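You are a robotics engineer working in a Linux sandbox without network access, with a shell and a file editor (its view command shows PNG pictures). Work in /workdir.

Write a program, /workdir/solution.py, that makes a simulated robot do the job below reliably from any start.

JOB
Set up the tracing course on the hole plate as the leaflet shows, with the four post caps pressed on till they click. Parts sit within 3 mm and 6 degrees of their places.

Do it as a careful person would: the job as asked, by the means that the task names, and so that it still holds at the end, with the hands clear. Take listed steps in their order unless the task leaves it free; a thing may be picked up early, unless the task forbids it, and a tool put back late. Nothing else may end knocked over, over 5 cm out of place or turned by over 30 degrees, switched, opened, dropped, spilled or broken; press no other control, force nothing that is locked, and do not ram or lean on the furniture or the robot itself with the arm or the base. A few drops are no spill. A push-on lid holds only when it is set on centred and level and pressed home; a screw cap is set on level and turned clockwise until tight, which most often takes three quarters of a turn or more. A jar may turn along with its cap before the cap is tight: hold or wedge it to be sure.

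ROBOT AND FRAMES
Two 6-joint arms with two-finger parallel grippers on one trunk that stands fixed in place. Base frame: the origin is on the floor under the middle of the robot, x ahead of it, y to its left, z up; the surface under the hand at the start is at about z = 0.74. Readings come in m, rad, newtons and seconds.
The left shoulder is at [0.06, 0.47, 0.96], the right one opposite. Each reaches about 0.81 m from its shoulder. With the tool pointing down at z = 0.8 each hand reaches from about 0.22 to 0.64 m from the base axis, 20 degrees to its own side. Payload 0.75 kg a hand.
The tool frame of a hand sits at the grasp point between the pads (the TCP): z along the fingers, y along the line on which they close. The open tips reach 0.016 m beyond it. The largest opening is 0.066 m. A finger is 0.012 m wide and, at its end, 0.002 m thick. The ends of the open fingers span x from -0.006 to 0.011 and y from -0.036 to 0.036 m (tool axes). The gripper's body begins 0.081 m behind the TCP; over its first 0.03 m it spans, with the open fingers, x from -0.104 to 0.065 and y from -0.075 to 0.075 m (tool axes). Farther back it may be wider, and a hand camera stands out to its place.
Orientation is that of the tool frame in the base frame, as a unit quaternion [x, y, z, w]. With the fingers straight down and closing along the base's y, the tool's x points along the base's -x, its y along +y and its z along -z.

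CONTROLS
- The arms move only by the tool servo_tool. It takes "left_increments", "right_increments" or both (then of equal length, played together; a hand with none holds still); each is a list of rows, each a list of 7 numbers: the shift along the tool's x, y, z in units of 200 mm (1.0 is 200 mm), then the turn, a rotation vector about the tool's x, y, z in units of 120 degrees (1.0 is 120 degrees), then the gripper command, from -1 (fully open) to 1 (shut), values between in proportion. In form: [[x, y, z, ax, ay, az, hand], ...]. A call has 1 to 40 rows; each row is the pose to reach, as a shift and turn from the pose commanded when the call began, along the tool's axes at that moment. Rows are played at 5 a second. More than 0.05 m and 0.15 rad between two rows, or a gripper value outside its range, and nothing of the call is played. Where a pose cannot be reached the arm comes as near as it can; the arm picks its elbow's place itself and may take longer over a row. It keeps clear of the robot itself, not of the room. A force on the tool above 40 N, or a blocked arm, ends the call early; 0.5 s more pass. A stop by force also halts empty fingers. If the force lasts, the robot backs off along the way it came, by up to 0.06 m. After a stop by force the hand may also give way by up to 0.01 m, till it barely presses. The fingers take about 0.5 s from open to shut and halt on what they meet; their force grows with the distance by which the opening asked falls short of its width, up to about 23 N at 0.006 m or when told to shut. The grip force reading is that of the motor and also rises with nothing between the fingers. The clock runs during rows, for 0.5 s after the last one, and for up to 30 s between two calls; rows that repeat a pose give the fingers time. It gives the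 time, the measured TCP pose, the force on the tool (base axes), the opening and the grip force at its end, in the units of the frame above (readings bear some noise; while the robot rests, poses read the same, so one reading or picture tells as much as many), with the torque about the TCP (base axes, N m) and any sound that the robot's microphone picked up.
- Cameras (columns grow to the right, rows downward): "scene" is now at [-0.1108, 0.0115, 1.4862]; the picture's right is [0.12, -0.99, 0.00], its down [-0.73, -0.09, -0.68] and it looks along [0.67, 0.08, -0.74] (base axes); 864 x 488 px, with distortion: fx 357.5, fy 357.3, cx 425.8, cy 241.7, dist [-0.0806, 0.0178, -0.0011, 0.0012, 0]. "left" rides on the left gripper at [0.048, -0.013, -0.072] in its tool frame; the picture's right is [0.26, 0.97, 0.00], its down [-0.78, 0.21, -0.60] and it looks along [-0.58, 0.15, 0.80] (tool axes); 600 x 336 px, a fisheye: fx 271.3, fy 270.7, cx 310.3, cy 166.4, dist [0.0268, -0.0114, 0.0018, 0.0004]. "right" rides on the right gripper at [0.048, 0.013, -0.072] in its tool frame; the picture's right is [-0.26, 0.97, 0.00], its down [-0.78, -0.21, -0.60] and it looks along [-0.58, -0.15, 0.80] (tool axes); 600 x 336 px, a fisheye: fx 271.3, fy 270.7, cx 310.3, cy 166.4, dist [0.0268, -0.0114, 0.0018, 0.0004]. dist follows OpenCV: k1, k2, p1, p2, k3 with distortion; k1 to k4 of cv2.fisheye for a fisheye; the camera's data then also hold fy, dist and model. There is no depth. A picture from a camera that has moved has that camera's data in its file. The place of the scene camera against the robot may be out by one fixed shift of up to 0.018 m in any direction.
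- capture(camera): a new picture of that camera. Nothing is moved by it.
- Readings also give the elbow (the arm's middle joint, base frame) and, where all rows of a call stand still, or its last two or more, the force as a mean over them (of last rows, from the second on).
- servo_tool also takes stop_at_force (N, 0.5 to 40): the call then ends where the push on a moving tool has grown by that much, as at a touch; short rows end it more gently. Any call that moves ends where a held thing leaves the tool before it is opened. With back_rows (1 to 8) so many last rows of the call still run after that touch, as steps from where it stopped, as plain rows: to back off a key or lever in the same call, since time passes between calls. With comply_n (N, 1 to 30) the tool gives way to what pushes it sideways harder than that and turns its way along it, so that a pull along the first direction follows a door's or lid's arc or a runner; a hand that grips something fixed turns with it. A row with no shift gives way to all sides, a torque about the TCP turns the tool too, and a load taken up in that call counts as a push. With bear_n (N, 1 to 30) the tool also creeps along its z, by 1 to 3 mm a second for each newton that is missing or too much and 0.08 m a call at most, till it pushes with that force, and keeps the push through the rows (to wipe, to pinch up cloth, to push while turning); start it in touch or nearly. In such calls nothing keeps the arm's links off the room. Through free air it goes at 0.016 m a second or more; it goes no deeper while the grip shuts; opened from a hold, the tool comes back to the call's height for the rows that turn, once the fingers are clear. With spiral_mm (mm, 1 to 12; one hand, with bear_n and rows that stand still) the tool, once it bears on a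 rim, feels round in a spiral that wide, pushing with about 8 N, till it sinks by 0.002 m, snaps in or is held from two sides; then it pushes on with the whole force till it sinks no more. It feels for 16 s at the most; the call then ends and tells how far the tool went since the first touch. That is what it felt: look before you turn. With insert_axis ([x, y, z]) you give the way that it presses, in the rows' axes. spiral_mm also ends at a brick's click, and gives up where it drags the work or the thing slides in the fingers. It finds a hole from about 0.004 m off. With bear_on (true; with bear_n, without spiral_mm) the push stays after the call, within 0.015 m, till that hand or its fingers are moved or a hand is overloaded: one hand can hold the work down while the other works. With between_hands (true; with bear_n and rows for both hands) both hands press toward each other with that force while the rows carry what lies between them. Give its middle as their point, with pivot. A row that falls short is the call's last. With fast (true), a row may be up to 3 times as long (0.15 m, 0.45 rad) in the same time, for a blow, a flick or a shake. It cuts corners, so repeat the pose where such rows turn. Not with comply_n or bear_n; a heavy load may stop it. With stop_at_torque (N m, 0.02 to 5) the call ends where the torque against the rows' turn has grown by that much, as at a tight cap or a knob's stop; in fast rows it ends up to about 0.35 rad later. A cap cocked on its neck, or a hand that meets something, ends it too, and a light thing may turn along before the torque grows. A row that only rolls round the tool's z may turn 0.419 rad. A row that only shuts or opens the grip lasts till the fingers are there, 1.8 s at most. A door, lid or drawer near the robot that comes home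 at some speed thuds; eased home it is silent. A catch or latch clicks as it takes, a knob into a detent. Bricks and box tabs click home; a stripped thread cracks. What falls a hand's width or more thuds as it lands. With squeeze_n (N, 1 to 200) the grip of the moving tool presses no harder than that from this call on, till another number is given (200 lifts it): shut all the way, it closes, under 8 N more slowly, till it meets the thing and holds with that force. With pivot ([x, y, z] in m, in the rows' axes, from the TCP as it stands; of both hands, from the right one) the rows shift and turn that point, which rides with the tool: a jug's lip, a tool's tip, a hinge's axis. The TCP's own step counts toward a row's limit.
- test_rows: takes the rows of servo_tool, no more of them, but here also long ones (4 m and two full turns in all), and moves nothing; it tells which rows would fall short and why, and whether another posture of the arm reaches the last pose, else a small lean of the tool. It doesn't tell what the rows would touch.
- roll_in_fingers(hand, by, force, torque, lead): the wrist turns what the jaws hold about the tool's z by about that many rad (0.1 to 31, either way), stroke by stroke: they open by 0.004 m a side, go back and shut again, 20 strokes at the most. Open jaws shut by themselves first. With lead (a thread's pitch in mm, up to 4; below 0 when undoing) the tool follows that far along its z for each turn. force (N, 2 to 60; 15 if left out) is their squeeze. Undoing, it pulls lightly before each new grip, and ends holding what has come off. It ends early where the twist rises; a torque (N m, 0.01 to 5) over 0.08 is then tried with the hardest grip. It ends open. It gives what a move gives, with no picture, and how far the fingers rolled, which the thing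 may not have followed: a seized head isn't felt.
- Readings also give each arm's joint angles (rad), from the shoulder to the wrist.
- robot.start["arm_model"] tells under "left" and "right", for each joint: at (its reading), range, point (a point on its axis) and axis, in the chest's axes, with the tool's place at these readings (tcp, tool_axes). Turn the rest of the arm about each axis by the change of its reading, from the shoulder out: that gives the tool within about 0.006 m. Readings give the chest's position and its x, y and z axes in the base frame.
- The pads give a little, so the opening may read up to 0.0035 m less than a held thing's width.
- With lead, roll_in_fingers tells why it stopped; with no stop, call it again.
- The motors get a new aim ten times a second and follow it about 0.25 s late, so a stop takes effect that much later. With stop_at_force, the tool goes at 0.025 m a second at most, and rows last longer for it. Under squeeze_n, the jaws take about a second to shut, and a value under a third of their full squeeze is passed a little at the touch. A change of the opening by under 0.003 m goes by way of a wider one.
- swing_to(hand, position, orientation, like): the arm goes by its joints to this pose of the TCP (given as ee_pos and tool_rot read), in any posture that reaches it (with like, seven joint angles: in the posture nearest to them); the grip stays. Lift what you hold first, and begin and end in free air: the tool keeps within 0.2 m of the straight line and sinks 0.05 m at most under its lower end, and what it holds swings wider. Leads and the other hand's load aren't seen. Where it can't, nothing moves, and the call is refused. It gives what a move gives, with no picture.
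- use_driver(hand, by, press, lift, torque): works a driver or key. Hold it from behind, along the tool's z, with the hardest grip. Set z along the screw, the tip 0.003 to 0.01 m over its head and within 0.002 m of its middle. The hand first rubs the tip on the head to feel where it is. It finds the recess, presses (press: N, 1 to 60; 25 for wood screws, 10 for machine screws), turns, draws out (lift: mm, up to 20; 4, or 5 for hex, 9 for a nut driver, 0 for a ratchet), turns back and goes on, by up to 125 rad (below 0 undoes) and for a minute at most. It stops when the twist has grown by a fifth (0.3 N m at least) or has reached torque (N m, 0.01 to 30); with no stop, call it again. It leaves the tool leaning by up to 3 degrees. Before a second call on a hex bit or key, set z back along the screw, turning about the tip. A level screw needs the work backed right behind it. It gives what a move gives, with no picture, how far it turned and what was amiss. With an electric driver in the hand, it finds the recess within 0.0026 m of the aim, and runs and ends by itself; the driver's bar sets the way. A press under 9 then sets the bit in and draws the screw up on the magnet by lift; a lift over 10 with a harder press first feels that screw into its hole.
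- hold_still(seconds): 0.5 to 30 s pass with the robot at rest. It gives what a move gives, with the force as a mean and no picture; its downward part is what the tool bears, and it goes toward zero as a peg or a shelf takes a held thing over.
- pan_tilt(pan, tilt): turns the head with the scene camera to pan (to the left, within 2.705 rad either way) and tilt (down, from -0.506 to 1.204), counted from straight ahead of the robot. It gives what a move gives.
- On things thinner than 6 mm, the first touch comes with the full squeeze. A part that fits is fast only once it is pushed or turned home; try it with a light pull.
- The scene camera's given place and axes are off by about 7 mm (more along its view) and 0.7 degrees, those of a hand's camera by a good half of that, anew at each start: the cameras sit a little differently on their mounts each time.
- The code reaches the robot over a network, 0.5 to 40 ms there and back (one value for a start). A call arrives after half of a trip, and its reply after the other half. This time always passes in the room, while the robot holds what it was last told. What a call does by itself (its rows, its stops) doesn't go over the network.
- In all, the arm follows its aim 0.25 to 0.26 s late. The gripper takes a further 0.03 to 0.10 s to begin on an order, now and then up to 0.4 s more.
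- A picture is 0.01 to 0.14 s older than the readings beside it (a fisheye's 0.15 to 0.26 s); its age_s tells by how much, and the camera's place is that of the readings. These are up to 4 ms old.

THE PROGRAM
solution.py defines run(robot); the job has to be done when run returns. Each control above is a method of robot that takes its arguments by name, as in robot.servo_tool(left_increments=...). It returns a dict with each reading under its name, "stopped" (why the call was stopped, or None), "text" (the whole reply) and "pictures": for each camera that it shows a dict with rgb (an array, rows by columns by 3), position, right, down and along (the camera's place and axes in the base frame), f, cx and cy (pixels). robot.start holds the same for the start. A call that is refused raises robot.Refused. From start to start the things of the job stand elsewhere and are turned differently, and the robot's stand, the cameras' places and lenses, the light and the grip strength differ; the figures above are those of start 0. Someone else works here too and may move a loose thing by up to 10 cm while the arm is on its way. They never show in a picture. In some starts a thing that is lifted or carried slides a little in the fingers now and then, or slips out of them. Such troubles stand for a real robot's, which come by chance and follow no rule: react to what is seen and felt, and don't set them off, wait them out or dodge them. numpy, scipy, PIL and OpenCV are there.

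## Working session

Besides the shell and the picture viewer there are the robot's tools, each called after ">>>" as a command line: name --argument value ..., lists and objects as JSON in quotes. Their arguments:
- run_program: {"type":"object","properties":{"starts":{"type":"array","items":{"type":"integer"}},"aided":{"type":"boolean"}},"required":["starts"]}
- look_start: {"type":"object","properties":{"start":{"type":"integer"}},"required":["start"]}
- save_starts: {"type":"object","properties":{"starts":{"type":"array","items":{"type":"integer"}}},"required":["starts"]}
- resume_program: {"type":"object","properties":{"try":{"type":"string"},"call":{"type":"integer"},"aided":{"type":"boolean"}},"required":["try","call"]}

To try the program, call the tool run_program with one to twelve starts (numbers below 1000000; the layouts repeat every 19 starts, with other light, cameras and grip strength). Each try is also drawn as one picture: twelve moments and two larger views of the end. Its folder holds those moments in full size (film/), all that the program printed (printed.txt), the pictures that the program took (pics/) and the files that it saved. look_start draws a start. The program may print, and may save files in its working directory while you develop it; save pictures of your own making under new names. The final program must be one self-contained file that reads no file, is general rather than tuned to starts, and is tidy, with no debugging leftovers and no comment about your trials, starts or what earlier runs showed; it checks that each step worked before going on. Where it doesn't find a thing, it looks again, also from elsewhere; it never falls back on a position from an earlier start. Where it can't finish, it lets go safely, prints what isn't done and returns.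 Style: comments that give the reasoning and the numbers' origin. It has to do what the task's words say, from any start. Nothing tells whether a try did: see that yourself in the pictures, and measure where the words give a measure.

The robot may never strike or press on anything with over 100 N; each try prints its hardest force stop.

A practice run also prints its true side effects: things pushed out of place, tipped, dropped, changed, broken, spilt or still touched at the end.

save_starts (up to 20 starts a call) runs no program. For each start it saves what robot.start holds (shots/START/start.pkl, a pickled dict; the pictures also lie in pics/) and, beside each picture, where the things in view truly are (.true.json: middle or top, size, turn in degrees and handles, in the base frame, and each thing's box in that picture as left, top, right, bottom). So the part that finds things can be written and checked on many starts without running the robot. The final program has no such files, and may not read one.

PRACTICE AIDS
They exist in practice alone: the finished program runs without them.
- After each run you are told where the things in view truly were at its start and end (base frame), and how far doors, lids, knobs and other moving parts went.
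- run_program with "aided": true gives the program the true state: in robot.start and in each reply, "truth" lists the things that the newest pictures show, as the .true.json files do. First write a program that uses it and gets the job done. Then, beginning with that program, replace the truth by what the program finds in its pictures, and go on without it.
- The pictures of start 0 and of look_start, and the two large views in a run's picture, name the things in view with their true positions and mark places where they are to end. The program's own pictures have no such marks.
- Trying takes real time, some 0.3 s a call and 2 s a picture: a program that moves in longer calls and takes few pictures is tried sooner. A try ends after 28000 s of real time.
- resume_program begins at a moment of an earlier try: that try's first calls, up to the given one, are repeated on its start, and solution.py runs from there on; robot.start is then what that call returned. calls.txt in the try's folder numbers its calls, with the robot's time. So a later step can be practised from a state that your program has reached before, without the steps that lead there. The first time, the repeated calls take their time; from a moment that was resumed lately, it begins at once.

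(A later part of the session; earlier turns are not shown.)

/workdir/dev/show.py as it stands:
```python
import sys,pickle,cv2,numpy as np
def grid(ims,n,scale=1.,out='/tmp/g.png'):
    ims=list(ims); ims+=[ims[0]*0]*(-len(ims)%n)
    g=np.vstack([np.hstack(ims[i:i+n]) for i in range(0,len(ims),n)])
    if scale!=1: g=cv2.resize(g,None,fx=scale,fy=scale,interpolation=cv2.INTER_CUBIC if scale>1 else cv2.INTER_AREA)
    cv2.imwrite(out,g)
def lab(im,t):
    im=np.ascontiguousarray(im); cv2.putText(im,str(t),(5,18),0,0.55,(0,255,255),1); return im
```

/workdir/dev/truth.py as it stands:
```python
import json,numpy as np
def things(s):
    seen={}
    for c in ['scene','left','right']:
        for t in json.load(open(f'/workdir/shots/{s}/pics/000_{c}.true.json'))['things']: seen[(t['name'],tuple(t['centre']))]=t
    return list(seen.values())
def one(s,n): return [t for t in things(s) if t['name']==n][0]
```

```bash
cd /workdir/dev; cat src/65_plan.py src/45_calib.py src/20_view.py
```

```text
# ---------------------------------------------------------------- planning grips and ways

LEG_COST = 2.0          # of one pick and place, on the scale of the costs below


def strain(cal, tool):
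    """How awkward a pose is for an arm; inf where it cannot be held and moved about with care.

    A nearly straight elbow or wrist turns small steps of the tool into big ones of the joints.
    """
    q = inverse(cal.side, tool)
    if q is None or past_trunk(tool) > 0:
        return np.inf
    q = q - cal.x[:6]
    if not (-0.3 < q[1] < 1.213 and q[2] > 0.52 and abs(q[3]) < 1.9 and 0.25 < q[4] < 2.1 and abs(q[5]) < 2.9):
        return np.inf
    return 0.15 * q[3] ** 2 + 0.08 * q[5] ** 2 + 5 * max(0.75 - q[2], 0) ** 2 + np.exp((q[1] - 1.2) / 0.02)


class Grip:
    """One way to hold a part: the pads' middle at its point pad, where it has this width.

    The jaws close along the part's y, and the hand is tilted about that line.
    """

    def __init__(self, cost, pad, width, tilt):
        self.cost, self.pad, self.width, self.tilt = cost, pad, width, tilt
        axes = tool_axes(0, tilt)
        self.pose = Pose(pad - axes @ PAD, axes)        # of the tool in the part's frame

    def resembles(self, other):
        return abs(self.tilt - other.tilt) < 12 * DEG and np.linalg.norm(self.pad - other.pad) < 12 * MM


def grips_of(kind):
    """Some tilt shows the camera a part's lower end; much tilt reaches farther or stands up a lying part."""
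    tilts = np.arange(-40, 51, 5) if kind.family == 'contour' else np.r_[np.arange(-130, 131, 10), np.arange(-55, 56, 10), 47.5, 52.5]
    liked = 20 if kind.pegged else 10
    return [Grip(min(((tilt - liked) / 40) ** 2, 1.7) + dislike, np.array([x, 0, height]) * MM, width * MM, tilt * DEG)
            for tilt in tilts for x, height, width, dislike in kind.holds]


class Station:
    """A pose at which a part may be picked up or put down, and how each arm can hold it there."""

    def __init__(self, planner, pose, risk=0.0):
        self.planner, self.pose, self.risk = planner, pose, risk
        self.tried = {}
        kind = planner.kind
        self.points = np.r_[planner.points, pose.to_world(kind.skin)]
        self.points = self.points[np.linalg.norm(self.points - pose.p, axis=1) < 0.26]
        if kind.family == 'contour':
            self.spins = [0, np.pi]
        elif abs(pose.R[2, 2]) > 0.9:
            self.spins = np.arange(0, 360, 10) * DEG
        else:       # lying: the jaws close level
            self.spins = heading(pose.R[2]) + np.array([0, np.pi])

    def hold(self, side, number):
        """The cheapest way for an arm to use this grip here: (cost, spun pose of the part, opening)."""
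        if (side, number) not in self.tried:
            planner, best = self.planner, (np.inf, None, None)
            grip, width = planner.grips[number].pose, planner.grips[number].width
            spun = [self.pose * Pose(R=rot_z(spin)) for spin in self.spins]
            costs = [strain(planner.cals[side], pose * grip) if (pose.R @ grip.R)[2, 2] < -0.6 else np.inf for pose in spun]
            for k in np.argsort(costs):
                if costs[k] >= best[0] - 0.15:
                    break
                for wider, dislike in ((14 * MM, 0), (9 * MM, 0.3)):
                    opening = width + wider
                    cost = costs[k] + dislike + self.crowding(side, spun[k] * grip, opening)
                    if cost < best[0]:
                        best = (cost, spun[k], opening)
                    if cost < costs[k] + 0.4:
                        break
            self.tried[side, number] = best
        return self.tried[side, number]

    def crowding(self, side, tool, opening):
        """Cost of coming straight down to the tool's pose; inf if the hand would touch anything."""
        worst = 0.0
        for rise in (0, 0.015, 0.035, 0.06):
            if worst < np.inf:
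                worst = max(worst, tightness(self.planner.bench, self.points, within_reach(side, tool.shifted(rise * UP)), opening))
        return worst


class Leg:
    """One pick and place. source and target are the part's poses, spun so that the grip fits both."""

    def __init__(self, cost, side=None, grip=None, source=None, target=None, openings=None):
        self.cost, self.side, self.grip = cost, side, grip
        self.source, self.target, self.openings = source, target, openings


class Planner:
    """Finds how a part gets to a pose: in one go, or put down on the way for another arm or grip."""

    def __init__(self, bench, cals, part, failed=()):
        self.bench, self.cals, self.part, self.kind = bench, cals, part, part.kind
        self.failed = failed        # legs that went wrong with this kind of part
        self.points = bench.points(without=part)
        self.grips = sorted(grips_of(part.kind), key=lambda grip: grip.cost)

    def leg(self, source, target, limit=np.inf):
        best = Leg(np.inf)
        for number, grip in enumerate(self.grips):
            if grip.cost + LEG_COST + target.risk >= min(best.cost - 0.1, limit):
                break
            for side in self.cals:
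                cost = grip.cost + LEG_COST + target.risk
                cost += 0.7 * sum(leg.side == side and leg.grip.resembles(grip) for leg in self.failed)
                first, second = (target, source) if (side, number) in target.tried else (source, target)
                if cost + first.hold(side, number)[0] < best.cost:
                    second.hold(side, number)
                    pick, put = source.hold(side, number), target.hold(side, number)
                    if cost + pick[0] + put[0] < best.cost:
                        best = Leg(cost + pick[0] + put[0], side, grip, pick[1], put[1], (pick[2], put[2]))
        return best

    def room_at(self, pose):
        """Level distance between the part at this pose and the nearest other thing."""
        skin = pose.to_world(self.kind.skin)[:, :2]
        return cKDTree(skin).query(self.points[:, :2])[0].min()

    def stops(self):
        """Free places to put the part down on the way, each with the risk of doing so."""
        bench, kind = self.bench, self.kind
        if kind.pegged:
            taken = {name for step in COURSE for name in step.holes}
            spots = [Pose(hole - PEG * UP) for name, hole in HOLES.items() if name not in taken]
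        elif kind.family == 'contour':
            spots = []
        else:       # between the holes
            spots = [Pose(spot) for spot in level_grid((-0.08, 0.1), (-0.04, 0.06), 0, 0.04).reshape(-1, 3)]
        stops = [(bench.plate * spot, 0.0) for spot in spots]
        table = level_grid((bench.front + 0.035, 0.5), (-0.24, 0.241), TABLE_Z, 0.02).reshape(-1, 3)
        if kind.family == 'contour':
            poses = [Pose(spot, rot_z(yaw * DEG)) for spot in table for yaw in (90, 70, 110, 50, 130, 25, 155, 0)]
        else:
            poses = [] if kind.pegged else [Pose(spot) for spot in table]
            if not is_upright(self.part.pose):      # laid down again the other way round
                poses += [pose for spot in table for pose in resting_poses(kind, spot, TABLE_Z, True)[:24:3]]
        spread = []
        for pose in sorted(poses, key=lambda pose: abs(pose.p[1] - bench.plate.p[1] / 2) + abs(pose.p[0] - 0.33)):
            skin = pose.to_world(kind.skin[::5])
            if (skin[:, 0].min() > bench.front + 0.015 and not on_deck(bench.decks, skin, 0.014).any()
                    and all(np.linalg.norm(pose.p - other.p) > 0.05 or np.trace(pose.R.T @ other.R) < 2.95 for other in spread)):
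                spread.append(pose)
        stops += [(pose, 0.3 if is_upright(pose) else 1.5) for pose in spread[:40]]
        rooms = [self.room_at(pose) for pose, _ in stops]
        return [Station(self, pose, risk + np.exp(-room / 0.012)) for (pose, risk), room in zip(stops, rooms) if room > 0.01]

    def route(self, goal, most=3):
        """The cheapest legs to the goal, or None."""
        source, target = Station(self, self.bench.at_rest(self.part)), Station(self, goal)
        best = [self.leg(source, target)]

        def total(legs):
            return sum(leg.cost for leg in legs)

        if most > 1 and total(best) > 2 * LEG_COST + 0.5:
            stops = self.stops()
            firsts = [self.leg(source, stop, total(best) - LEG_COST) for stop in stops]
            for stop, first in sorted(zip(stops, firsts), key=lambda entry: entry[1].cost):
                if first.cost + LEG_COST < total(best):
                    best = min(best, [first, self.leg(stop, target, total(best) - first.cost)], key=total)
            if most > 2 and total(best) == np.inf:
                lasts = [self.leg(stop, target) for stop in stops]
                pairs = sorted(((first.cost + last.cost + other.risk, k, n) for k, first in enumerate(firsts)
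                                for n, (last, other) in enumerate(zip(lasts, stops)) if k != n), key=lambda pair: pair[0])
                for least, k, n in pairs:
                    if least + LEG_COST + 1 >= total(best):
                        break
                    best = min(best, [firsts[k], self.leg(stops[k], stops[n]), lasts[n]], key=total)
        return best if total(best) < np.inf else None
# ---------------------------------------------------------------- calibration on the plate

def calibrate(arms, plate, sightings):
    """Fits both arms' calibrations and the plate's place to all holes seen; returns the plate.

    A sighting is (side, motor angles, camera pose in the plate's frame). Play in the gears leaves about
    0.1 degrees per joint unexplained, so each picture counts as one camera pose that good.
    """
    size = len(Calibration.SPREAD)
    sides = list(arms)
    loads = [gravity_load(side, q) for side, q, _ in sightings]
    error = np.repeat([0.45 * MM, 0.12 * DEG], 3)

    def unpack(x):
        cals = {side: Calibration(side, x[k * size:(k + 1) * size] * Calibration.SPREAD)
                for k, side in enumerate(sides)}
        return cals, plate.nudged(np.r_[x[-3:-1] * 0.05, 0, 0, 0, x[-1] * 0.1])

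    def residuals(x):
        cals, moved = unpack(x)
        parts = [x]
        for (side, q, camera), load in zip(sightings, loads):
            model, seen = cals[side].tool(q, load) * cals[side].mount, moved * camera
            parts.append(np.r_[model.p - seen.p, cv2.Rodrigues(model.R @ seen.R.T)[0].ravel()] / error)
        return np.concatenate(parts)

    start = np.r_[np.concatenate([arms[side].cal.x / Calibration.SPREAD for side in sides]), 0, 0, 0]
    cals, plate = unpack(least_squares(residuals, start, loss='soft_l1', f_scale=2.5, max_nfev=15).x)
    for side in sides:
        arms[side].cal = cals[side]
    return plate


# ---------------------------------------------------------------- pictures

# log(red / green) and log(blue / green) of each material under white light, then their tolerances.
COLOURS = {'red': (1.1, -0.08, 0.5, 0.25), 'green': (-0.85, -0.53, 0.5, 0.3), 'blue': (-0.48, 0.62, 0.3, 0.35),
           'orange': (0.52, -1.25, 0.18, 0.55), 'brass': (0.25, -0.95, 0.15, 0.48), 'wood': (0.18, -0.3, 0.11, 0.15),
           'steel': (0.03, -0.04, 0.11, 0.17), 'polished steel': (0.075, -0.12, 0.12, 0.2), 'black': (0, 0, 0.2, 0.25)}


def white_of(picture):
    """A camera's colour cast: the table, plate and walls that fill its picture are grey."""
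    pixels = np.asarray(picture['rgb'], np.float32)[::3, ::3].reshape(-1, 3)
    top = pixels.max(axis=1)
    greys = pixels[(np.ptp(pixels, axis=1) < 0.25 * top) & (top > 80) & (top < 240)]
    return np.median(greys / greys[:, 1:2], axis=0) if len(greys) else np.ones(3, np.float32)


def given_camera(picture):
    axes = np.stack([picture['right'], picture['down'], picture['along']], axis=1)
    return Pose(picture['position'], Rotation.from_matrix(axes).as_matrix())


class View:
    """A picture with its lens and our best knowledge of where it was taken from."""

    def __init__(self, picture, pose, white=1.0):
        self.rgb = np.asarray(picture['rgb'], np.float32) / white
        self.colours = {}
        self.pose = pose
        self.fisheye = picture['model'] == 'fisheye'
        self.dist = np.array(picture['dist'], float)
        self.focal = np.array([picture['f'], picture['fy']], float)
        self.centre = np.array([picture['cx'], picture['cy']], float)
        self.grey = self.rgb.mean(axis=2)
        smooth = cv2.GaussianBlur(self.rgb, (0, 0), 0.6)
        level = 32 * (cv2.GaussianBlur(self.grey, (0, 0), 5)[..., None] + 25)
        self.slope_x, self.slope_y = (cv2.Scharr(smooth, -1, *order) / level for order in ((1, 0), (0, 1)))
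        self.free = np.ones(self.grey.shape, np.uint8)      # pixels that show the room
        if self.fisheye:
            # The lens's image circle ends about 300 px from the middle of the picture.
            rows, cols = np.indices(self.grey.shape)
            self.free[np.hypot(cols - cols.mean(), rows - rows.mean()) > 288] = 0

    def project(self, points, pose=None):
        x, y, z = np.moveaxis((pose or self.pose).to_local(points), -1, 0)
        k = self.dist
        if self.fisheye:
            r = np.hypot(x, y) + 1e-12
            t = np.arctan2(r, z)
            t2 = np.minimum(t * t, 2.5)
            scale = t * (1 + t2 * (k[0] + t2 * (k[1] + t2 * (k[2] + t2 * k[3])))) / r
            a, b = x * scale, y * scale
        else:
            x, y = x / np.maximum(z, 1e-3), y / np.maximum(z, 1e-3)
            r2 = x * x + y * y
            scale = 1 + r2 * (k[0] + r2 * (k[1] + r2 * k[4]))
            a = x * scale + 2 * k[2] * x * y + k[3] * (r2 + 2 * x * x)
            b = y * scale + k[2] * (r2 + 2 * y * y) + 2 * k[3] * x * y
        return np.stack([a, b], axis=-1) * self.focal + self.centre

    def rays(self, pixels):
        pixels = np.asarray(pixels, float).reshape(-1, 1, 2)
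        lens = np.array([[self.focal[0], 0, self.centre[0]], [0, self.focal[1], self.centre[1]], [0, 0, 1]])
        undistort = cv2.fisheye.undistortPoints if self.fisheye else cv2.undistortPoints
        flat = undistort(pixels, lens, self.dist).reshape(-1, 2)
        return unit(np.c_[flat, np.ones(len(flat))]) @ self.pose.R.T

    def on_level(self, pixels, z):
        """Where the pixels' rays meet the level plane at height z."""
        rays = self.rays(pixels)
        return self.pose.p + rays * ((z - self.pose.p[2]) / np.minimum(rays[:, 2], -1e-3))[:, None]

    def shows(self, pixels):
        return sample(self.free, pixels, cv2.INTER_NEAREST) > 0

    def colour(self, name):
        """How much (0 to 1) each pixel looks like this material."""
        if name not in self.colours:
            red, green, blue = cv2.split(np.log(cv2.GaussianBlur(self.rgb, (0, 0), 0.6) + 8))
            u, v, u_range, v_range = COLOURS[name]
            like = 1 / (1 + (((red - green - u) / u_range) ** 2 + ((blue - green - v) / v_range) ** 2) ** 2)
            if name == 'black':     # black parts have a third of the table's brightness, steel in shadow 0.6
                like /= 1 + (self.grey / (0.52 * np.median(self.grey[self.free > 0]) + 1)) ** 8
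            self.colours[name] = like.astype(np.float32)
        return self.colours[name]

    def patches(self, name):
        """Like colour, but steel counts only where it stands out from the greys around it."""
        if 'steel' not in name:
            return self.colour(name)
        if 'odd' not in self.colours:
            around = cv2.medianBlur(np.uint8(np.clip(self.rgb, 0, 255)), 61)
            change = np.abs(np.log((cv2.GaussianBlur(self.rgb, (0, 0), 1) + 8) / (around + np.float32(8)))).max(axis=2)
            self.colours['odd'] = cv2.dilate(np.clip(change / 0.2, 0, 1), disc(1))
        return self.colours['odd'] * self.colour(name)


def sample(image, pixels, mode=cv2.INTER_LINEAR):
    """The image's values at pixels of any shape [..., 2]; zero outside it."""
    shape = pixels.shape[:-1]
    flat = np.clip(pixels.reshape(-1, 2), -1e4, 1e4).astype(np.float32)
    count = len(flat)
    flat = np.pad(flat, ((0, -count % 512 if count else 512), (0, 0))).reshape(-1, 512, 2)
    values = cv2.remap(image, flat, None, mode)
    return values.reshape(-1, *image.shape[2:])[:count].reshape(*shape, *image.shape[2:])


def level_grid(x_range, y_range, z, step):
    x, y = np.meshgrid(np.arange(*x_range, step), np.arange(*y_range, step), indexing='ij')
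    return np.stack([x, y, np.full_like(x, z)], axis=-1)


def disc(radius):
    return cv2.getStructuringElement(cv2.MORPH_ELLIPSE, (2 * radius + 1, 2 * radius + 1))
```

```bash
cd /workdir/dev; cat src/30_plate.py; cat dlog.py; cat mock.py; cat t_n.py; cat rv.py
```

```text
# ---------------------------------------------------------------- the hole plate
# Plate frame: origin in the middle of its top, x from column A to F, y from row 1 to 4.
# The holes are 40 mm apart and the orange name bar lies along row 1.

HOLES = {column + row: np.array([(i - 2.5) * 0.04, (j - 1.5) * 0.04, 0.0])
         for i, column in enumerate('ABCDEF') for j, row in enumerate('1234')}
HOLE_POINTS = np.array(list(HOLES.values()))
NAME_BAR = level_grid((-0.05, 0.051), (-0.084, -0.073), 5 * MM, 5 * MM).reshape(-1, 3)


def spot_darkness(grey, radius):
    """How much darker (0 to 1) each pixel is than its surroundings, for spots under that radius."""
    around = cv2.morphologyEx(grey, cv2.MORPH_CLOSE, disc(radius))
    return (around - grey) / (around + 10)


def find_plate(view):
    """The plate in a picture of the whole bench, by its pattern of holes; None if not seen."""
    step = 2 * MM
    grid = level_grid((0.15, 0.85), (-0.45, 0.45), DECK_Z, step)
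    dark = spot_darkness(sample(view.grey, view.project(grid)), 5)
    spots = np.clip(cv2.GaussianBlur(dark, (0, 0), 1.5) - cv2.GaussianBlur(dark, (0, 0), 5), -0.1, 0.1)
    best = (-np.inf, None, None)
    for yaw in np.arange(0, 180, 2) * DEG:
        pattern = np.zeros((141, 141), np.float32)
        cells = np.round((HOLE_POINTS @ rot_z(yaw).T)[:, :2] / step).astype(int) + 70
        pattern[cells[:, 0], cells[:, 1]] = 1 / len(cells)
        score = cv2.filter2D(spots, -1, pattern, borderType=cv2.BORDER_CONSTANT)
        at = np.unravel_index(score.argmax(), score.shape)
        if score[at] > best[0]:
            best = (score[at], grid[at], yaw)
    if best[0] < 0.035:
        return None
    return Pose(best[1], rot_z(best[2]))


def right_way_round(views, plate):
    """The holes look the same from both sides; the name bar tells which row is the first."""
    plates = [plate * Pose(R=rot_z(turn)) for turn in (0, np.pi)]
    orange = [sum(sample(view.colour('orange'), view.project(way.to_world(NAME_BAR))).sum() for view in views)
              for way in plates]
    return plates[int(np.argmax(orange))]


def dark_spots(view):
    """Middles of the small round dark patches: candidates for holes."""
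    grey = cv2.GaussianBlur(view.grey, (0, 0), 0.7)
    mask = (spot_darkness(grey, 18 if view.fisheye else 4) > 0.28) & (view.free > 0)
    _, _, stats, middles = cv2.connectedComponentsWithStats(mask.astype(np.uint8))
    area, box = stats[:, 4], stats[:, 2] * stats[:, 3]
    return middles[(area > 3) & (area < 1200) & (area > 0.5 * box)]


def camera_from_points(view, start, points, pixels, shift=0.03, turn=0.1):
    """The camera's pose that puts the points on the pixels, kept near start where they leave it open."""
    spread = np.repeat([shift, turn], 3)

    def residuals(x):
        return np.r_[(view.project(points, start.nudged(x * spread)) - pixels).ravel() / 0.3, x]

    return start.nudged(least_squares(residuals, np.zeros(6), loss='soft_l1', max_nfev=25).x * spread)


def hole_middles(view, camera, plate):
    """Indices of the holes that show as whole rings near their expected places, and their pixels."""
    angles = np.linspace(0, 2 * np.pi, 24, endpoint=False)
    spokes = np.c_[np.cos(angles), np.sin(angles), 0 * angles]
    radii = np.linspace(2 * MM, 8 * MM, 31)
    circle = np.c_[spokes[:, :2], np.ones(len(spokes))]
    pixels = view.project(plate.to_world(HOLE_POINTS[:, None, None] + spokes[:, None] * radii[:, None]), camera)
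    greys = sample(view.grey, pixels, cv2.INTER_CUBIC)
    found, middles = [], []
    for k in np.nonzero(view.shows(pixels).all(axis=(1, 2)))[0]:
        rise = np.maximum(np.diff(greys[k], axis=1), 0) ** 2
        edge = rise @ ((radii[1:] + radii[:-1]) / 2) / (rise.sum(axis=1) + 1e-9)
        fit = np.linalg.lstsq(circle, edge, rcond=None)[0]
        is_dark = np.mean(greys[k][:, :5]) < 0.8 * np.percentile(greys[k][:, -3:], 20)
        if is_dark and np.std(circle @ fit - edge) < 0.35 * MM and abs(fit[2] - 4.6 * MM) < 0.8 * MM:
            found.append(k)
            middles.append(HOLE_POINTS[k] + [fit[0], fit[1], 0])
    return np.array(found, int), view.project(plate.to_world(np.reshape(middles, (-1, 3))), camera)


def match_holes(view, plate, reach):
    """The plate's holes in a picture, if they lie within reach of where they are expected.

    Returns their indices, their pixels and the camera's pose that they imply, or None.
    """
    spots = dark_spots(view)
    if len(spots) < 4:
        return None
    holes = plate.to_world(HOLE_POINTS)
    flat = view.on_level(spots, DECK_Z)
    shifts = (flat[:, None] - holes[None]).reshape(-1, 3)
    shifts = shifts[np.linalg.norm(shifts, axis=1) < reach]
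    # Every pairing of a spot with a hole proposes a shift; the best supported ones are tried out.
    votes = np.exp(-np.sum((shifts[:, None] - shifts[None]) ** 2, axis=2) / (5 * MM) ** 2).sum(axis=1)
    best, tried = None, []
    for shift in shifts[np.argsort(-votes)]:
        if len(tried) == 6:
            break
        if any(np.linalg.norm(shift - other) < 15 * MM for other in tried):
            continue
        tried.append(shift)
        camera = view.pose.shifted(-shift)
        for limit in (8 * MM, 8 * MM, 4 * MM, 2 * MM):
            gaps = np.linalg.norm(view.project(holes, camera)[:, None] - spots[None], axis=2)
            near = gaps.min(axis=1) < limit * view.focal[0] / np.linalg.norm(holes - camera.p, axis=1) + 0.5
            if near.sum() < 4:
                break
            camera = camera_from_points(view, camera, holes[near], spots[gaps.argmin(axis=1)][near])
        else:
            if best is None or near.sum() > best[0]:
                best = (near.sum(), camera)
    if best is None:
        return None
    camera = best[1]
    # The pattern repeats, so it may have been matched a row or column off: count the spots on it.
    cells = plate.to_local(camera.to_world(view.pose.to_local(flat)))[:, :2] / 0.04 + [2.5, 1.5]
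    cells = np.round(cells[np.abs(cells - np.round(cells)).max(axis=1) < 0.08])
    steps = sorted(np.ndindex(5, 5), key=lambda step: np.abs(np.subtract(step, 2)).sum())
    counts = [np.all((cells + step - 2 >= 0) & (cells + step - 2 <= [5, 3]), axis=1).sum() for step in steps]
    if max(counts) > counts[0] + 1:
        camera = camera.shifted(plate.R[:, :2] @ np.subtract(steps[int(np.argmax(counts))], 2) * 0.04)
    for _ in range(2):
        found, pixels = hole_middles(view, camera, plate)
        if len(found) < 4:
            return None
        camera = camera_from_points(view, view.pose, holes[found], pixels)
    good = np.linalg.norm(view.project(holes[found], camera) - pixels, axis=1) < 0.8
    return (found[good], pixels[good], camera) if good.sum() >= 4 else None




def plate_through(view, plate, holes, pixels, shift, turn):
    """The plate, lying level, that has these holes on these pixels; shift and turn say how far it may be from plate."""
    model = plate.to_world(HOLE_POINTS[holes])
    gaps = (view.on_level(pixels, DECK_Z) - model)[:, :2]
    middle = model.mean(axis=0)
    swirl = np.cross(UP, model - middle)[:, :2]
    noise = (0.3 * MM) ** 2
    angle = np.sum(swirl * gaps) / (np.sum(swirl ** 2) + noise / turn ** 2)
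    move = np.r_[gaps.sum(axis=0) / (len(gaps) + noise / shift ** 2), 0]
    return Pose(middle + move, rot_z(angle)) * Pose(-middle) * plate


def plate_in(view, plate, reach):
    """The plate where a hand's picture shows it; None if it is not within reach of plate.

    Two holes just where they are expected are proof enough; else at least four must be matched.
    """
    found, pixels = hole_middles(view, view.pose, plate)
    for _ in range(2):
        if len(found) >= 2:
            seen = plate_through(view, plate, found, pixels, 3 * MM, 1 * DEG)
            found, pixels = hole_middles(view, view.pose, seen)
    if len(found) >= 2:
        seen = plate_through(view, plate, found, pixels, 3 * MM, 1 * DEG)
        if np.median(np.linalg.norm(view.on_level(pixels, DECK_Z) - seen.to_world(HOLE_POINTS[found]), axis=1)) < 0.8 * MM:
            return seen
    match = match_holes(view, plate, reach)
    if match is None:
        return None
    for _ in range(2):
        plate = plate_through(view, plate, match[0], match[1], reach, 10 * DEG)
    return plate


def plate_close_up(view, plate):
    """The plate as this very picture has it, and by how many holes; play in the gears allows a little."""
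    camera = view.pose
    for _ in range(2):
        found, pixels = hole_middles(view, camera, plate)
        if len(found):
            camera = camera_from_points(view, view.pose, plate.to_world(HOLE_POINTS[found]), pixels, 1.2 * MM, 0.2 * DEG)
    return view.pose * camera.inv() * plate, len(found)


# ======== development logging (not part of the final program)
import pickle, sys, time, traceback
np.set_printoptions(precision=1, suppress=True, linewidth=200)
SHOTS=[]; EVENTS=[]; JOB=[None]; NOW={}
_log=open('log.txt','w')
def L(*a): print(*a,file=_log,flush=True)
def mm(v): return (np.asarray(v)/MM).round(1)
def PP(p): return None if p is None else (p.p.copy(),p.R.copy())
def wrapm(cls,name,after):
    f=getattr(cls,name)
    def g(self,*a,**k):
        r=f(self,*a,**k); after(self,r,*a,**k); return r
    setattr(cls,name,g)
_View=View.__init__
def _vi(self,picture,pose,white=1.0): _View(self,picture,pose,white); self.pic=dict(picture,rgb=cv2.imencode('.jpg',np.asarray(picture['rgb'])[...,::-1],[1,97,cv2.IMWRITE_JPEG_SAMPLING_FACTOR,cv2.IMWRITE_JPEG_SAMPLING_FACTOR_444])[1]); self.white=white
View.__init__=_vi
def _look(a,v):
    v.n=len(SHOTS); SHOTS.append(dict(side=a.side,q=a.q,gap=a.gap,pic=v.pic,white=v.white,cam=PP(v.pose),tool=PP(a.tool),t=a.reply['t'],fits=[],tag=sys._getframe(2).f_code.co_name+':'+sys._getframe(3).f_code.co_name))
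wrapm(Arm,'look',_look)
_take=Arm.take
def _t(self,reply):
    _take(self,reply)
    if reply is not self.robot.start:
        extra=[l for l in reply['text'].split('\n') if not l.startswith(('left_','right_','chest','head','t:','truth')) and 'joints allow' not in l and 'stops so far' not in l]
        if extra: L('      >>',round(reply['t'],1),extra)
Arm.take=_t
_spot=spot
def spot(view,kind,pose,reach):
    global SEEN
    keep=SEEN; SEEN=-1; r=_spot(view,kind,pose,reach); SEEN=keep; sc=score_grid([view],kind,r,0.6*MM,0.6*MM)[1].max()
    SHOTS[view.n]['fits'].append((kind.name,PP(r),PP(pose))); L(f'    #{view.n} spot',mm(r.p-pose.p),(vec_of(r.R@pose.R.T)/DEG).round(1),'%.2f'%sc)
    return r if sc>SEEN else None
_sih=spot_in_hand
def spot_in_hand(view,tool,kind,grip,held):
    r=_sih(view,tool,kind,grip,held); d=held.inv()*r; SHOTS[view.n]['fits'].append((kind.name,PP(tool*r),PP(tool*held)))
    L(f'    #{view.n} inhand',mm(d.p),(vec_of(d.R)/DEG).round(1),'%.2f'%likeness(view,kind,tool*r,np.zeros((1,3)))[0][0],'gap',mm(NOW['c'].arm.gap)); return r
_pi=plate_in
def plate_in(view,plate,reach):
    r=_pi(view,plate,reach); L(f'    #{view.n} plate',None if r is None else (mm(r.p-plate.p)[:2],round(float(heading((plate.inv()*r).R[:,0])/DEG),2),len(hole_middles(view,view.pose,r)[0]))); return r
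def _bn(c,r,view,seat): NOW['nb']=None if r is None else mm(r.p-seat.p)
wrapm(Carry,'by_neighbours',_bn)
def _si(c,r,view):
    if c.on_plate: L(f'    #{view.n} seat',mm(r.p-(c.bench.plate*c.local).p),'holes',len(hole_middles(view,view.pose,r*c.local.inv())[0]),'nb',NOW.get('nb')); SHOTS[view.n]['seat']=PP(r)
    NOW['seat']=r
wrapm(Carry,'seat_in',_si)
TR=[]; NUDGES=[]
def _nd(a,r,goal,point,drop,force=0.0):
    m=a.miss(goal,point); TR.append('%.1f,%.1f,%.1f|%.0f'%(*(-m[:3]/MM),a.bearing()))
    NUDGES.append((a.side,sys._getframe(2).f_code.co_name,a.q,inverse(a.side,a.commanded),a.way.copy(),m,drop,force,a.reply[a.side+'_contact_force']))
wrapm(Arm,'nudge',_nd)
def _lw(a,r,goal,point,force,step):
    who=sys._getframe(2).f_code.co_name; c=NOW['c']; P=a.tool*c.held; S=NOW.get('seat',c.leg.target); G=goal*c.held
    L(f'      {who} aim',S.R.T@mm(G.p-S.p),'got',S.R.T@mm(P.p-S.p),'sink',mm(c.sink),'rot',(vec_of(S.R.T@P.R)/DEG).round(1),'F',np.array(a.reply[a.side+'_contact_force']).round().astype(int),' '.join(TR)); TR.clear()
wrapm(Arm,'lower',_lw)
def _st(a,r,goal,point=PAD,height=0):
    e=a.miss(goal,point)
    if len(TR)>4 or np.hypot(*e[:2])>0.6*MM or e[2]>1.2*MM or np.linalg.norm(e[3:])>1.5*DEG: L('      settle rot',-e[3:]/DEG,' '.join(TR))
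    TR.clear()
wrapm(Arm,'settle',_st)
def _ci(c,r,lookout,part,leg,step=None):
    NOW['c']=c; NOW.pop('seat',None); a=c.arm; q=lambda P:(inverse(leg.side,P*leg.grip.pose)/DEG).round().astype(int)
    L(f"t={a.reply['t']:.0f} {step.name if step else 'stage '+part.kind.name} {leg.side} tilt {leg.grip.tilt/DEG:.0f} pad",mm(leg.grip.pad),'cost %.1f'%(leg.cost-LEG_COST),'from',mm(leg.source.p).round().astype(int),'to',mm(leg.target.p).round().astype(int),'q',q(leg.source),q(leg.target),'open',mm(leg.openings))
wrapm(Carry,'__init__',_ci)
_fs=fit_shape
def fit_shape(views,shape,start,*a,**k):
    r=_fs(views,shape,start,*a,**k)
    if sys._getframe(1).f_code.co_name=='inspect':
        c=NOW['c']; v=views[0]; SHOTS[v.n]['fits'].append((c.kind.name,PP(r[0]),PP(NOW['seat'])))
        L(f'    #{v.n} check',mm(r[0].p-NOW['seat'].p),(vec_of(r[0].R@NOW['seat'].R.T)/DEG).round(1),'%.2f'%score_grid([v],c.kind,r[0],0.6*MM,0.6*MM)[1].max())
    return r
_rf=refine
def refine(views,kind,pose,spread=None):
    r=_rf(views,kind,pose,spread)
    if sys._getframe(1).f_code.co_name=='review': L('    review',kind.name,'%.2f'%r[1])
    return r
_print=print
def print(*a,**k):
    if a and a[0]=='Looking again:' and not isinstance(a[1],Mishap): L(traceback.format_exc())
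    _print(*a,**k)
def _sv(j,r,*a):
    b=j.bench; L('survey #%d'%len(SHOTS),'plate',mm(b.plate.p),round(heading(b.plate.R[:,0])/DEG,1),'front %.3f back %.3f'%(b.front,b.back),'boards',[(mm(x.p[:2]).tolist(),round(float(heading(x.R[:,0])/DEG))) for x in b.boards])
    L('   ','; '.join('%s %s%s'%(p.kind.name[:6],mm(p.pose.p).round().astype(int).tolist(),'' if is_upright(p.pose) else 'L') for p in b.parts if p.step is None))
    EVENTS.append(dict(n=len(SHOTS),plate=PP(b.plate),boards=[PP(x) for x in b.boards],front=b.front,parts=[(p.kind.name,PP(p.pose),p.step and COURSE.index(p.step)) for p in b.parts]))
wrapm(Lookout,'survey',_sv)
def _cal(j,r):
    for s,a in j.arms.items(): L(s,a.cal.x[:6]/DEG,mm(a.cal.x[6:9]),a.cal.x[9:]/DEG)
wrapm(Lookout,'calibrate',_cal)
wrapm(Lookout,'__init__',lambda j,r,robot: JOB.__setitem__(0,j))
_mi=Mishap.__init__
def _m(self,*a): _mi(self,*a); L('!! MISHAP',*a)
Mishap.__init__=_m
_run=run
def run(robot):
    t0=time.time()
    try: _run(robot)
    except BaseException: L(traceback.format_exc()); print(traceback.format_exc()[-400:])
    finally:
        j=JOB[0]; L('end t=%.0f real %.0f cpu %.0f'%(max(a.reply['t'] for a in j.arms.values()),time.time()-t0,time.process_time()))
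        pickle.dump(dict(shots=SHOTS,events=EVENTS,nudges=NUDGES,cal={s:a.cal.x for s,a in j.arms.items()}),open('out.pkl','wb'))
# kinematic smoke test of the whole program (no vision, no contacts)
import sys,pickle,os,random
os.chdir('/tmp'); sys.path.insert(0,'/workdir/dev')
from tb import truth_bench,loadpic
import tb,glob
G={}; exec(compile(''.join(open(f).read() for f in sorted(glob.glob('/workdir/dev/src/*.py'))),'sol','exec'),G)
globals().update({k:v for k,v in G.items() if not k.startswith('__')})
S=int(sys.argv[1]); FAIL=float(sys.argv[2]) if len(sys.argv)>2 else 0
start=pickle.load(open(f'/workdir/shots/{S}/start.pkl','rb'))
class R:
    class Refused(Exception): pass
    def __init__(s):
        s.start=start; s.t=0; s.c={k:Pose(start[k+'_ee_pos'],Rotation.from_quat(start[k+'_tool_rot']).as_matrix()) for k in SIDES}; s.g={k:0.066 for k in SIDES}; s.n=0
    def rep(s,text=''):
        r=dict(t=s.t,stopped=None,text=text); s.n+=1
        for k in SIDES:
            q=inverse(k,s.c[k]); a=G['JOB'][0].arms[k]; q=q+a.lag(q,a.way); p=forward(k,q); c=G['NOW'].get('c')
            r.update({k+'_ee_pos':p.p,k+'_tool_rot':Rotation.from_matrix(p.R).as_quat(),k+'_joint angles':np.insert(q,2,0),k+'_opening':s.g[k] if s.g[k]>0 else c.grip.width-0.001,k+'_contact_force':[0,0,0]})
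            if c and c.kind is CAP and c.held and c.arm.side==k and c.step and np.linalg.norm((p*c.held).p-c.leg.target.p)<0.003: r['text']='heard: snap'
        return r
    def servo_tool(s,**k):
        (n,rows),=k.items(); side=n.split('_')[0]; base=s.c[side]; assert len(rows)<=40
        for r in rows:
            r=np.array(r); new=base*Pose(r[:3]*0.2,rot_vec(r[3:6]*120*DEG)); d=s.c[side].inv()*new
            assert np.linalg.norm(d.p)<=0.05 and np.linalg.norm(vec_of(d.R))<=0.15
            s.c[side]=new; s.g[side]=(1-r[6])*0.033
        s.t+=0.5+0.2*len(rows); return s.rep()
    def swing_to(s,hand,position,orientation,like): s.c[hand]=Pose(position,Rotation.from_quat(orientation).as_matrix()); s.t+=2; return s.rep()
    def hold_still(s,seconds): s.t+=seconds; return s.rep()
    def capture(s,camera): return dict(pictures={camera:start['pictures'][camera]})
    def pan_tilt(s,**k): return s.rep()
G['spot']=lambda v,k,p,r:p
G['spot_in_hand']=lambda v,t,k,g,h:h
G['plate_in']=lambda v,p,r:None if random.random()<FAIL else p
G['plate_close_up']=lambda v,p:(p,3)
G['fit_shape']=lambda v,s,p,*a,**k:(p,0.2 if FAIL else 0.5)
G['likeness']=lambda v,k,p,sh:(np.full(len(sh),0.7),np.ones(len(sh)))
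def cal(j):
    b=truth_bench(S); j.bench=Bench(Pose(b.plate.p,b.plate.R)); j.bench.boards=[Pose(x.p,x.R) for x in b.boards]; j.bench.front=b.front
    K={k.name:k for k in (START_CONE,FINISH_CONE,BALL,TEACH,ZIGZAG,WAVE,ARCH,POST,RING,CAP)}
    j.bench.parts=[Part(K[p.kind.name],Pose(p.pose.p,p.pose.R)) for p in b.parts]; j.bench.complete()
Lookout.calibrate=cal
Lookout.survey=lambda j,shift=np.zeros(3): Survey(j.sweep(shift),(0.17,0.76),(-0.66,0.52))
exec(compile(open('/workdir/dev/dlog.py').read(),'dlog','exec'),G)
r=R(); G['run'](r); print('calls',r.n,'t',r.t)
from rv import *
np.set_printoptions(precision=2,suppress=True,linewidth=200)
rows=[]
for name in sys.argv[1:]:
    N=loadrun(name)['nudges']
    for a,b in zip(N,N[1:]):
        if a[0]!=b[0] or a[1]!='settle' or b[1]!='settle': continue
        pa,pb=forward(a[0],a[3]),forward(a[0],b[3])
        d=np.linalg.norm(pa.p-pb.p)/MM
        if abs(b[3][0]-a[3][0])>1e-6: continue
        qa,qb=forward(a[0],a[2]),forward(a[0],b[2])
        rows.append(np.r_[d,np.linalg.norm(vec_of(pa.R.T@pb.R))/DEG,(b[2]-a[2])/DEG,(b[3]-a[3])/DEG,b[5][:3]/MM,b[6]/MM,a[2][2],a[5][:3]/MM,(qb.p-qa.p)/MM,(pb.p-pa.p)/MM,a[4],b[4],int(name.split('start')[1])])
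R=np.array(rows); print(len(R)); np.save('/tmp/R.npy',R)
for lo,hi in ((0,.4),(.4,.7),(.7,1),(1,1.5),(1.5,2.5),(2.5,4),(4,20)):
    r=R[(R[:,0]>=lo)&(R[:,0]<hi)]
    print(lo,hi,len(r),'sd dq-dc',(r[:,2:8]-r[:,8:14]).std(0),'miss rms',np.sqrt((r[:,14:16]**2).mean(0)),'z over',(r[:,16]-r[:,21]-r[:,17]).mean().round(2),(r[:,16]-r[:,21]-r[:,17]).std().round(2))
for lo,hi in ((.4,.7),(.7,.9),(.9,1.3),(1.3,1.7),(1.7,3)):
    r=R[(R[:,18]>=lo)&(R[:,18]<hi)]
    print('q2',lo,hi,len(r),'sd dq-dc',(r[:,2:8]-r[:,8:14]).std(0),'miss rms',np.sqrt((r[:,14:16]**2).mean(0)))
for j in (3,4,5):
    same=R[:,28+j]==R[:,34+j]
    for t,m in (('same',same),('rev',~same)):
        r=R[m]; print(j,t,len(r),'slope',np.polyfit(r[:,8+j],r[:,2+j],1),'err along way',np.mean((r[:,2+j]-r[:,8+j])*r[:,34+j]).round(3))
from lib import *
KINDS={k.name:k for k in (START_CONE,FINISH_CONE,BALL,TEACH,ZIGZAG,WAVE,ARCH,POST,RING,CAP)}
def loadrun(name):
    return pickle.load(open((glob.glob(f'/workdir/runs/{name}/out.pkl')+glob.glob(f'/workdir/runs/{name}*/out.pkl'))[0],'rb'))
def mkview(s):
    pic=dict(s['pic'],rgb=cv2.imdecode(s['pic']['rgb'],1)[...,::-1]); v=View(pic,Pose(*s['cam']),s['white'])
    v.free[cv2.dilate(paint(v,fingers(s['gap']),Pose(*s['tool'])),disc(4))>0]=0; return v
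def draw(d,n,plate=None,crop=None,sc=1):
    s=d['shots'][n]; v=mkview(s); im=np.clip(v.rgb[...,::-1]*1.1,0,255).astype(np.uint8)
    if sc!=1: im=cv2.resize(im,None,fx=sc,fy=sc,interpolation=cv2.INTER_CUBIC)
    im=np.ascontiguousarray(im); P=lambda p:tuple(((p+0.5)*sc-0.5).round().astype(int).tolist())
    for k,new,old in s['fits']:
        for p in outline(v,shape_at(KINDS[k],Pose(*new)),Pose(*new),6/sc)[1]: cv2.circle(im,P(p),1 if sc>1 else 0,(255,0,255),-1)
    if plate is not None:
        for p in v.project(plate.to_world(HOLE_POINTS)): cv2.circle(im,P(p),1,(0,255,0),-1)
    if crop: im=im[crop[1]*sc:crop[3]*sc,crop[0]*sc:crop[2]*sc]
    return lab(im,f"{n} {s['tag']}")
if __name__=='__main__':
    d=loadrun(sys.argv[1]); ns=[int(a) for a in sys.argv[2:] if a.isdigit()]
    pl=lambda n:Pose(*([e for e in d['events'] if e['n']<=n] or d['events'])[-1]['plate']) if 'p' in sys.argv and d['events'] else None
    if 'z' in sys.argv: show_grid([draw(d,n,pl(n),(170,20,430,300),2) for n in ns],3)
    else: show_grid([draw(d,n,pl(n),(40,0,560,336)) for n in ns],3)
```

```bash
cd /workdir/dev; cat t_like.py; cat lib.py; cat ed.py; ls /workdir/runs | tail -20
```

```text
from rv import *
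rng=np.random.default_rng(0)
def feats(view,kind,pose):
    shifts=level_grid(*[(-0.6*MM,0.7*MM)]*2,0,0.6*MM).reshape(-1,3)
    size=view.focal[0]*kind.width/np.linalg.norm(pose.p-view.pose.p)
    points,_,normals=outline(view,shape_at(kind,pose),pose,max(2.0,size/6))
    pixels=view.project(pose.to_world(points)[None]+shifts[:,None]); seen=view.shows(pixels)
    n=edge_strength(view,pixels,normals[None]); t=edge_strength(view,pixels,normals[None,:,::-1]*[1,-1])
    mean=lambda x:(np.sum(seen*x,axis=1)/(seen.sum(axis=1)+3)).max()
    sharp=n/(n+0.04); tinted=seen&(points[:,2]<=kind.tinted)
    inside,outside=(sample(view.colour(kind.colour),pixels+normals*step*max(1.5,size/12)) for step in (-1,1))
    col=lambda x:(np.sum(tinted*x,axis=1)/(tinted.sum(axis=1)+3)).max()
    return [likeness(view,kind,pose,shifts)[0].max(),mean(sharp)]+[mean((n*n-t*t)/(n*n+t*t+c*c)) for c in (0.007,0.012,0.02,0.035)]+[mean(np.maximum(n-2*t,0)/(n+c)) for c in (0.005,0.015)]+[col(inside),col(inside*(1-0.8*outside)),seen.mean()]
out=[]
for name in sys.argv[2:]:
    d=loadrun(name)
    for n,s in enumerate(d['shots']):
        if not s['fits'] or s['tag'].startswith('look'): continue
        k,new,old=s['fits'][0]; kind=KINDS[k]
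        if kind.colour not in('steel','polished steel','black') and rng.random()<0.7: continue
        if n and d['shots'][n-1]['tag']==s['tag']==d['shots'][n-2]['tag']: continue
        v=mkview(s); P=Pose(*new); out.append((name,n,k,1,s['tag'],feats(v,kind,P)))
        for _ in range(2):
            a=rng.uniform(0,7); Q=P.shifted(rng.uniform(0.032,0.04)*np.array([np.cos(a),np.sin(a),0]))
            shifts,sc=score_grid([v],kind,Q,0.01,1.2*MM); Q=Q.shifted(shifts[sc.argmax()]); Q=fit_shape([v],shape_at(kind,Q),Q,play(kind,Q)*0.6)[0]
            f=feats(v,kind,Q)
            if f[-1]>0.6 and np.linalg.norm(Q.p-P.p)>0.018: out.append((name,n,k,0,np.linalg.norm(Q.p-P.p),f))
pickle.dump(out,open(sys.argv[1],'wb'))
import glob,pickle,json,sys,time
for f in sorted(glob.glob('/workdir/dev/src/*.py')): exec(compile(open(f).read(),f,'exec'))
from show import grid as show_grid, lab
from truth import things, one
np.set_printoptions(precision=3,suppress=True,linewidth=170)
def loadpic(path):
    p=json.load(open(path[:-4]+'.json')); p['rgb']=cv2.imread(path)[...,::-1].copy(); return p
def sub(p,*pairs):
    s=open('/workdir/dev/src/'+p).read()
    for a,b in zip(pairs[::2],pairs[1::2]):
        assert s.count(a)==1,(p,s.count(a),a); s=s.replace(a,b)
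    open('/workdir/dev/src/'+p,'w').write(s)
def between(p,a,b,new):
    s=open('/workdir/dev/src/'+p).read(); i=s.index(a); j=s.index(b,i) if b else len(s)
    open('/workdir/dev/src/'+p,'w').write(s[:i]+new+s[j:])
014_start10
014_start18
014_start2
014_start4
015_start0
015_start4
016_start0
016_start4
017_start0
017_start4
018_start0
019_start0
020_start0
020_start1
020_start16
020_start2
020_start3
020_start5
020_start6
020_start8
```

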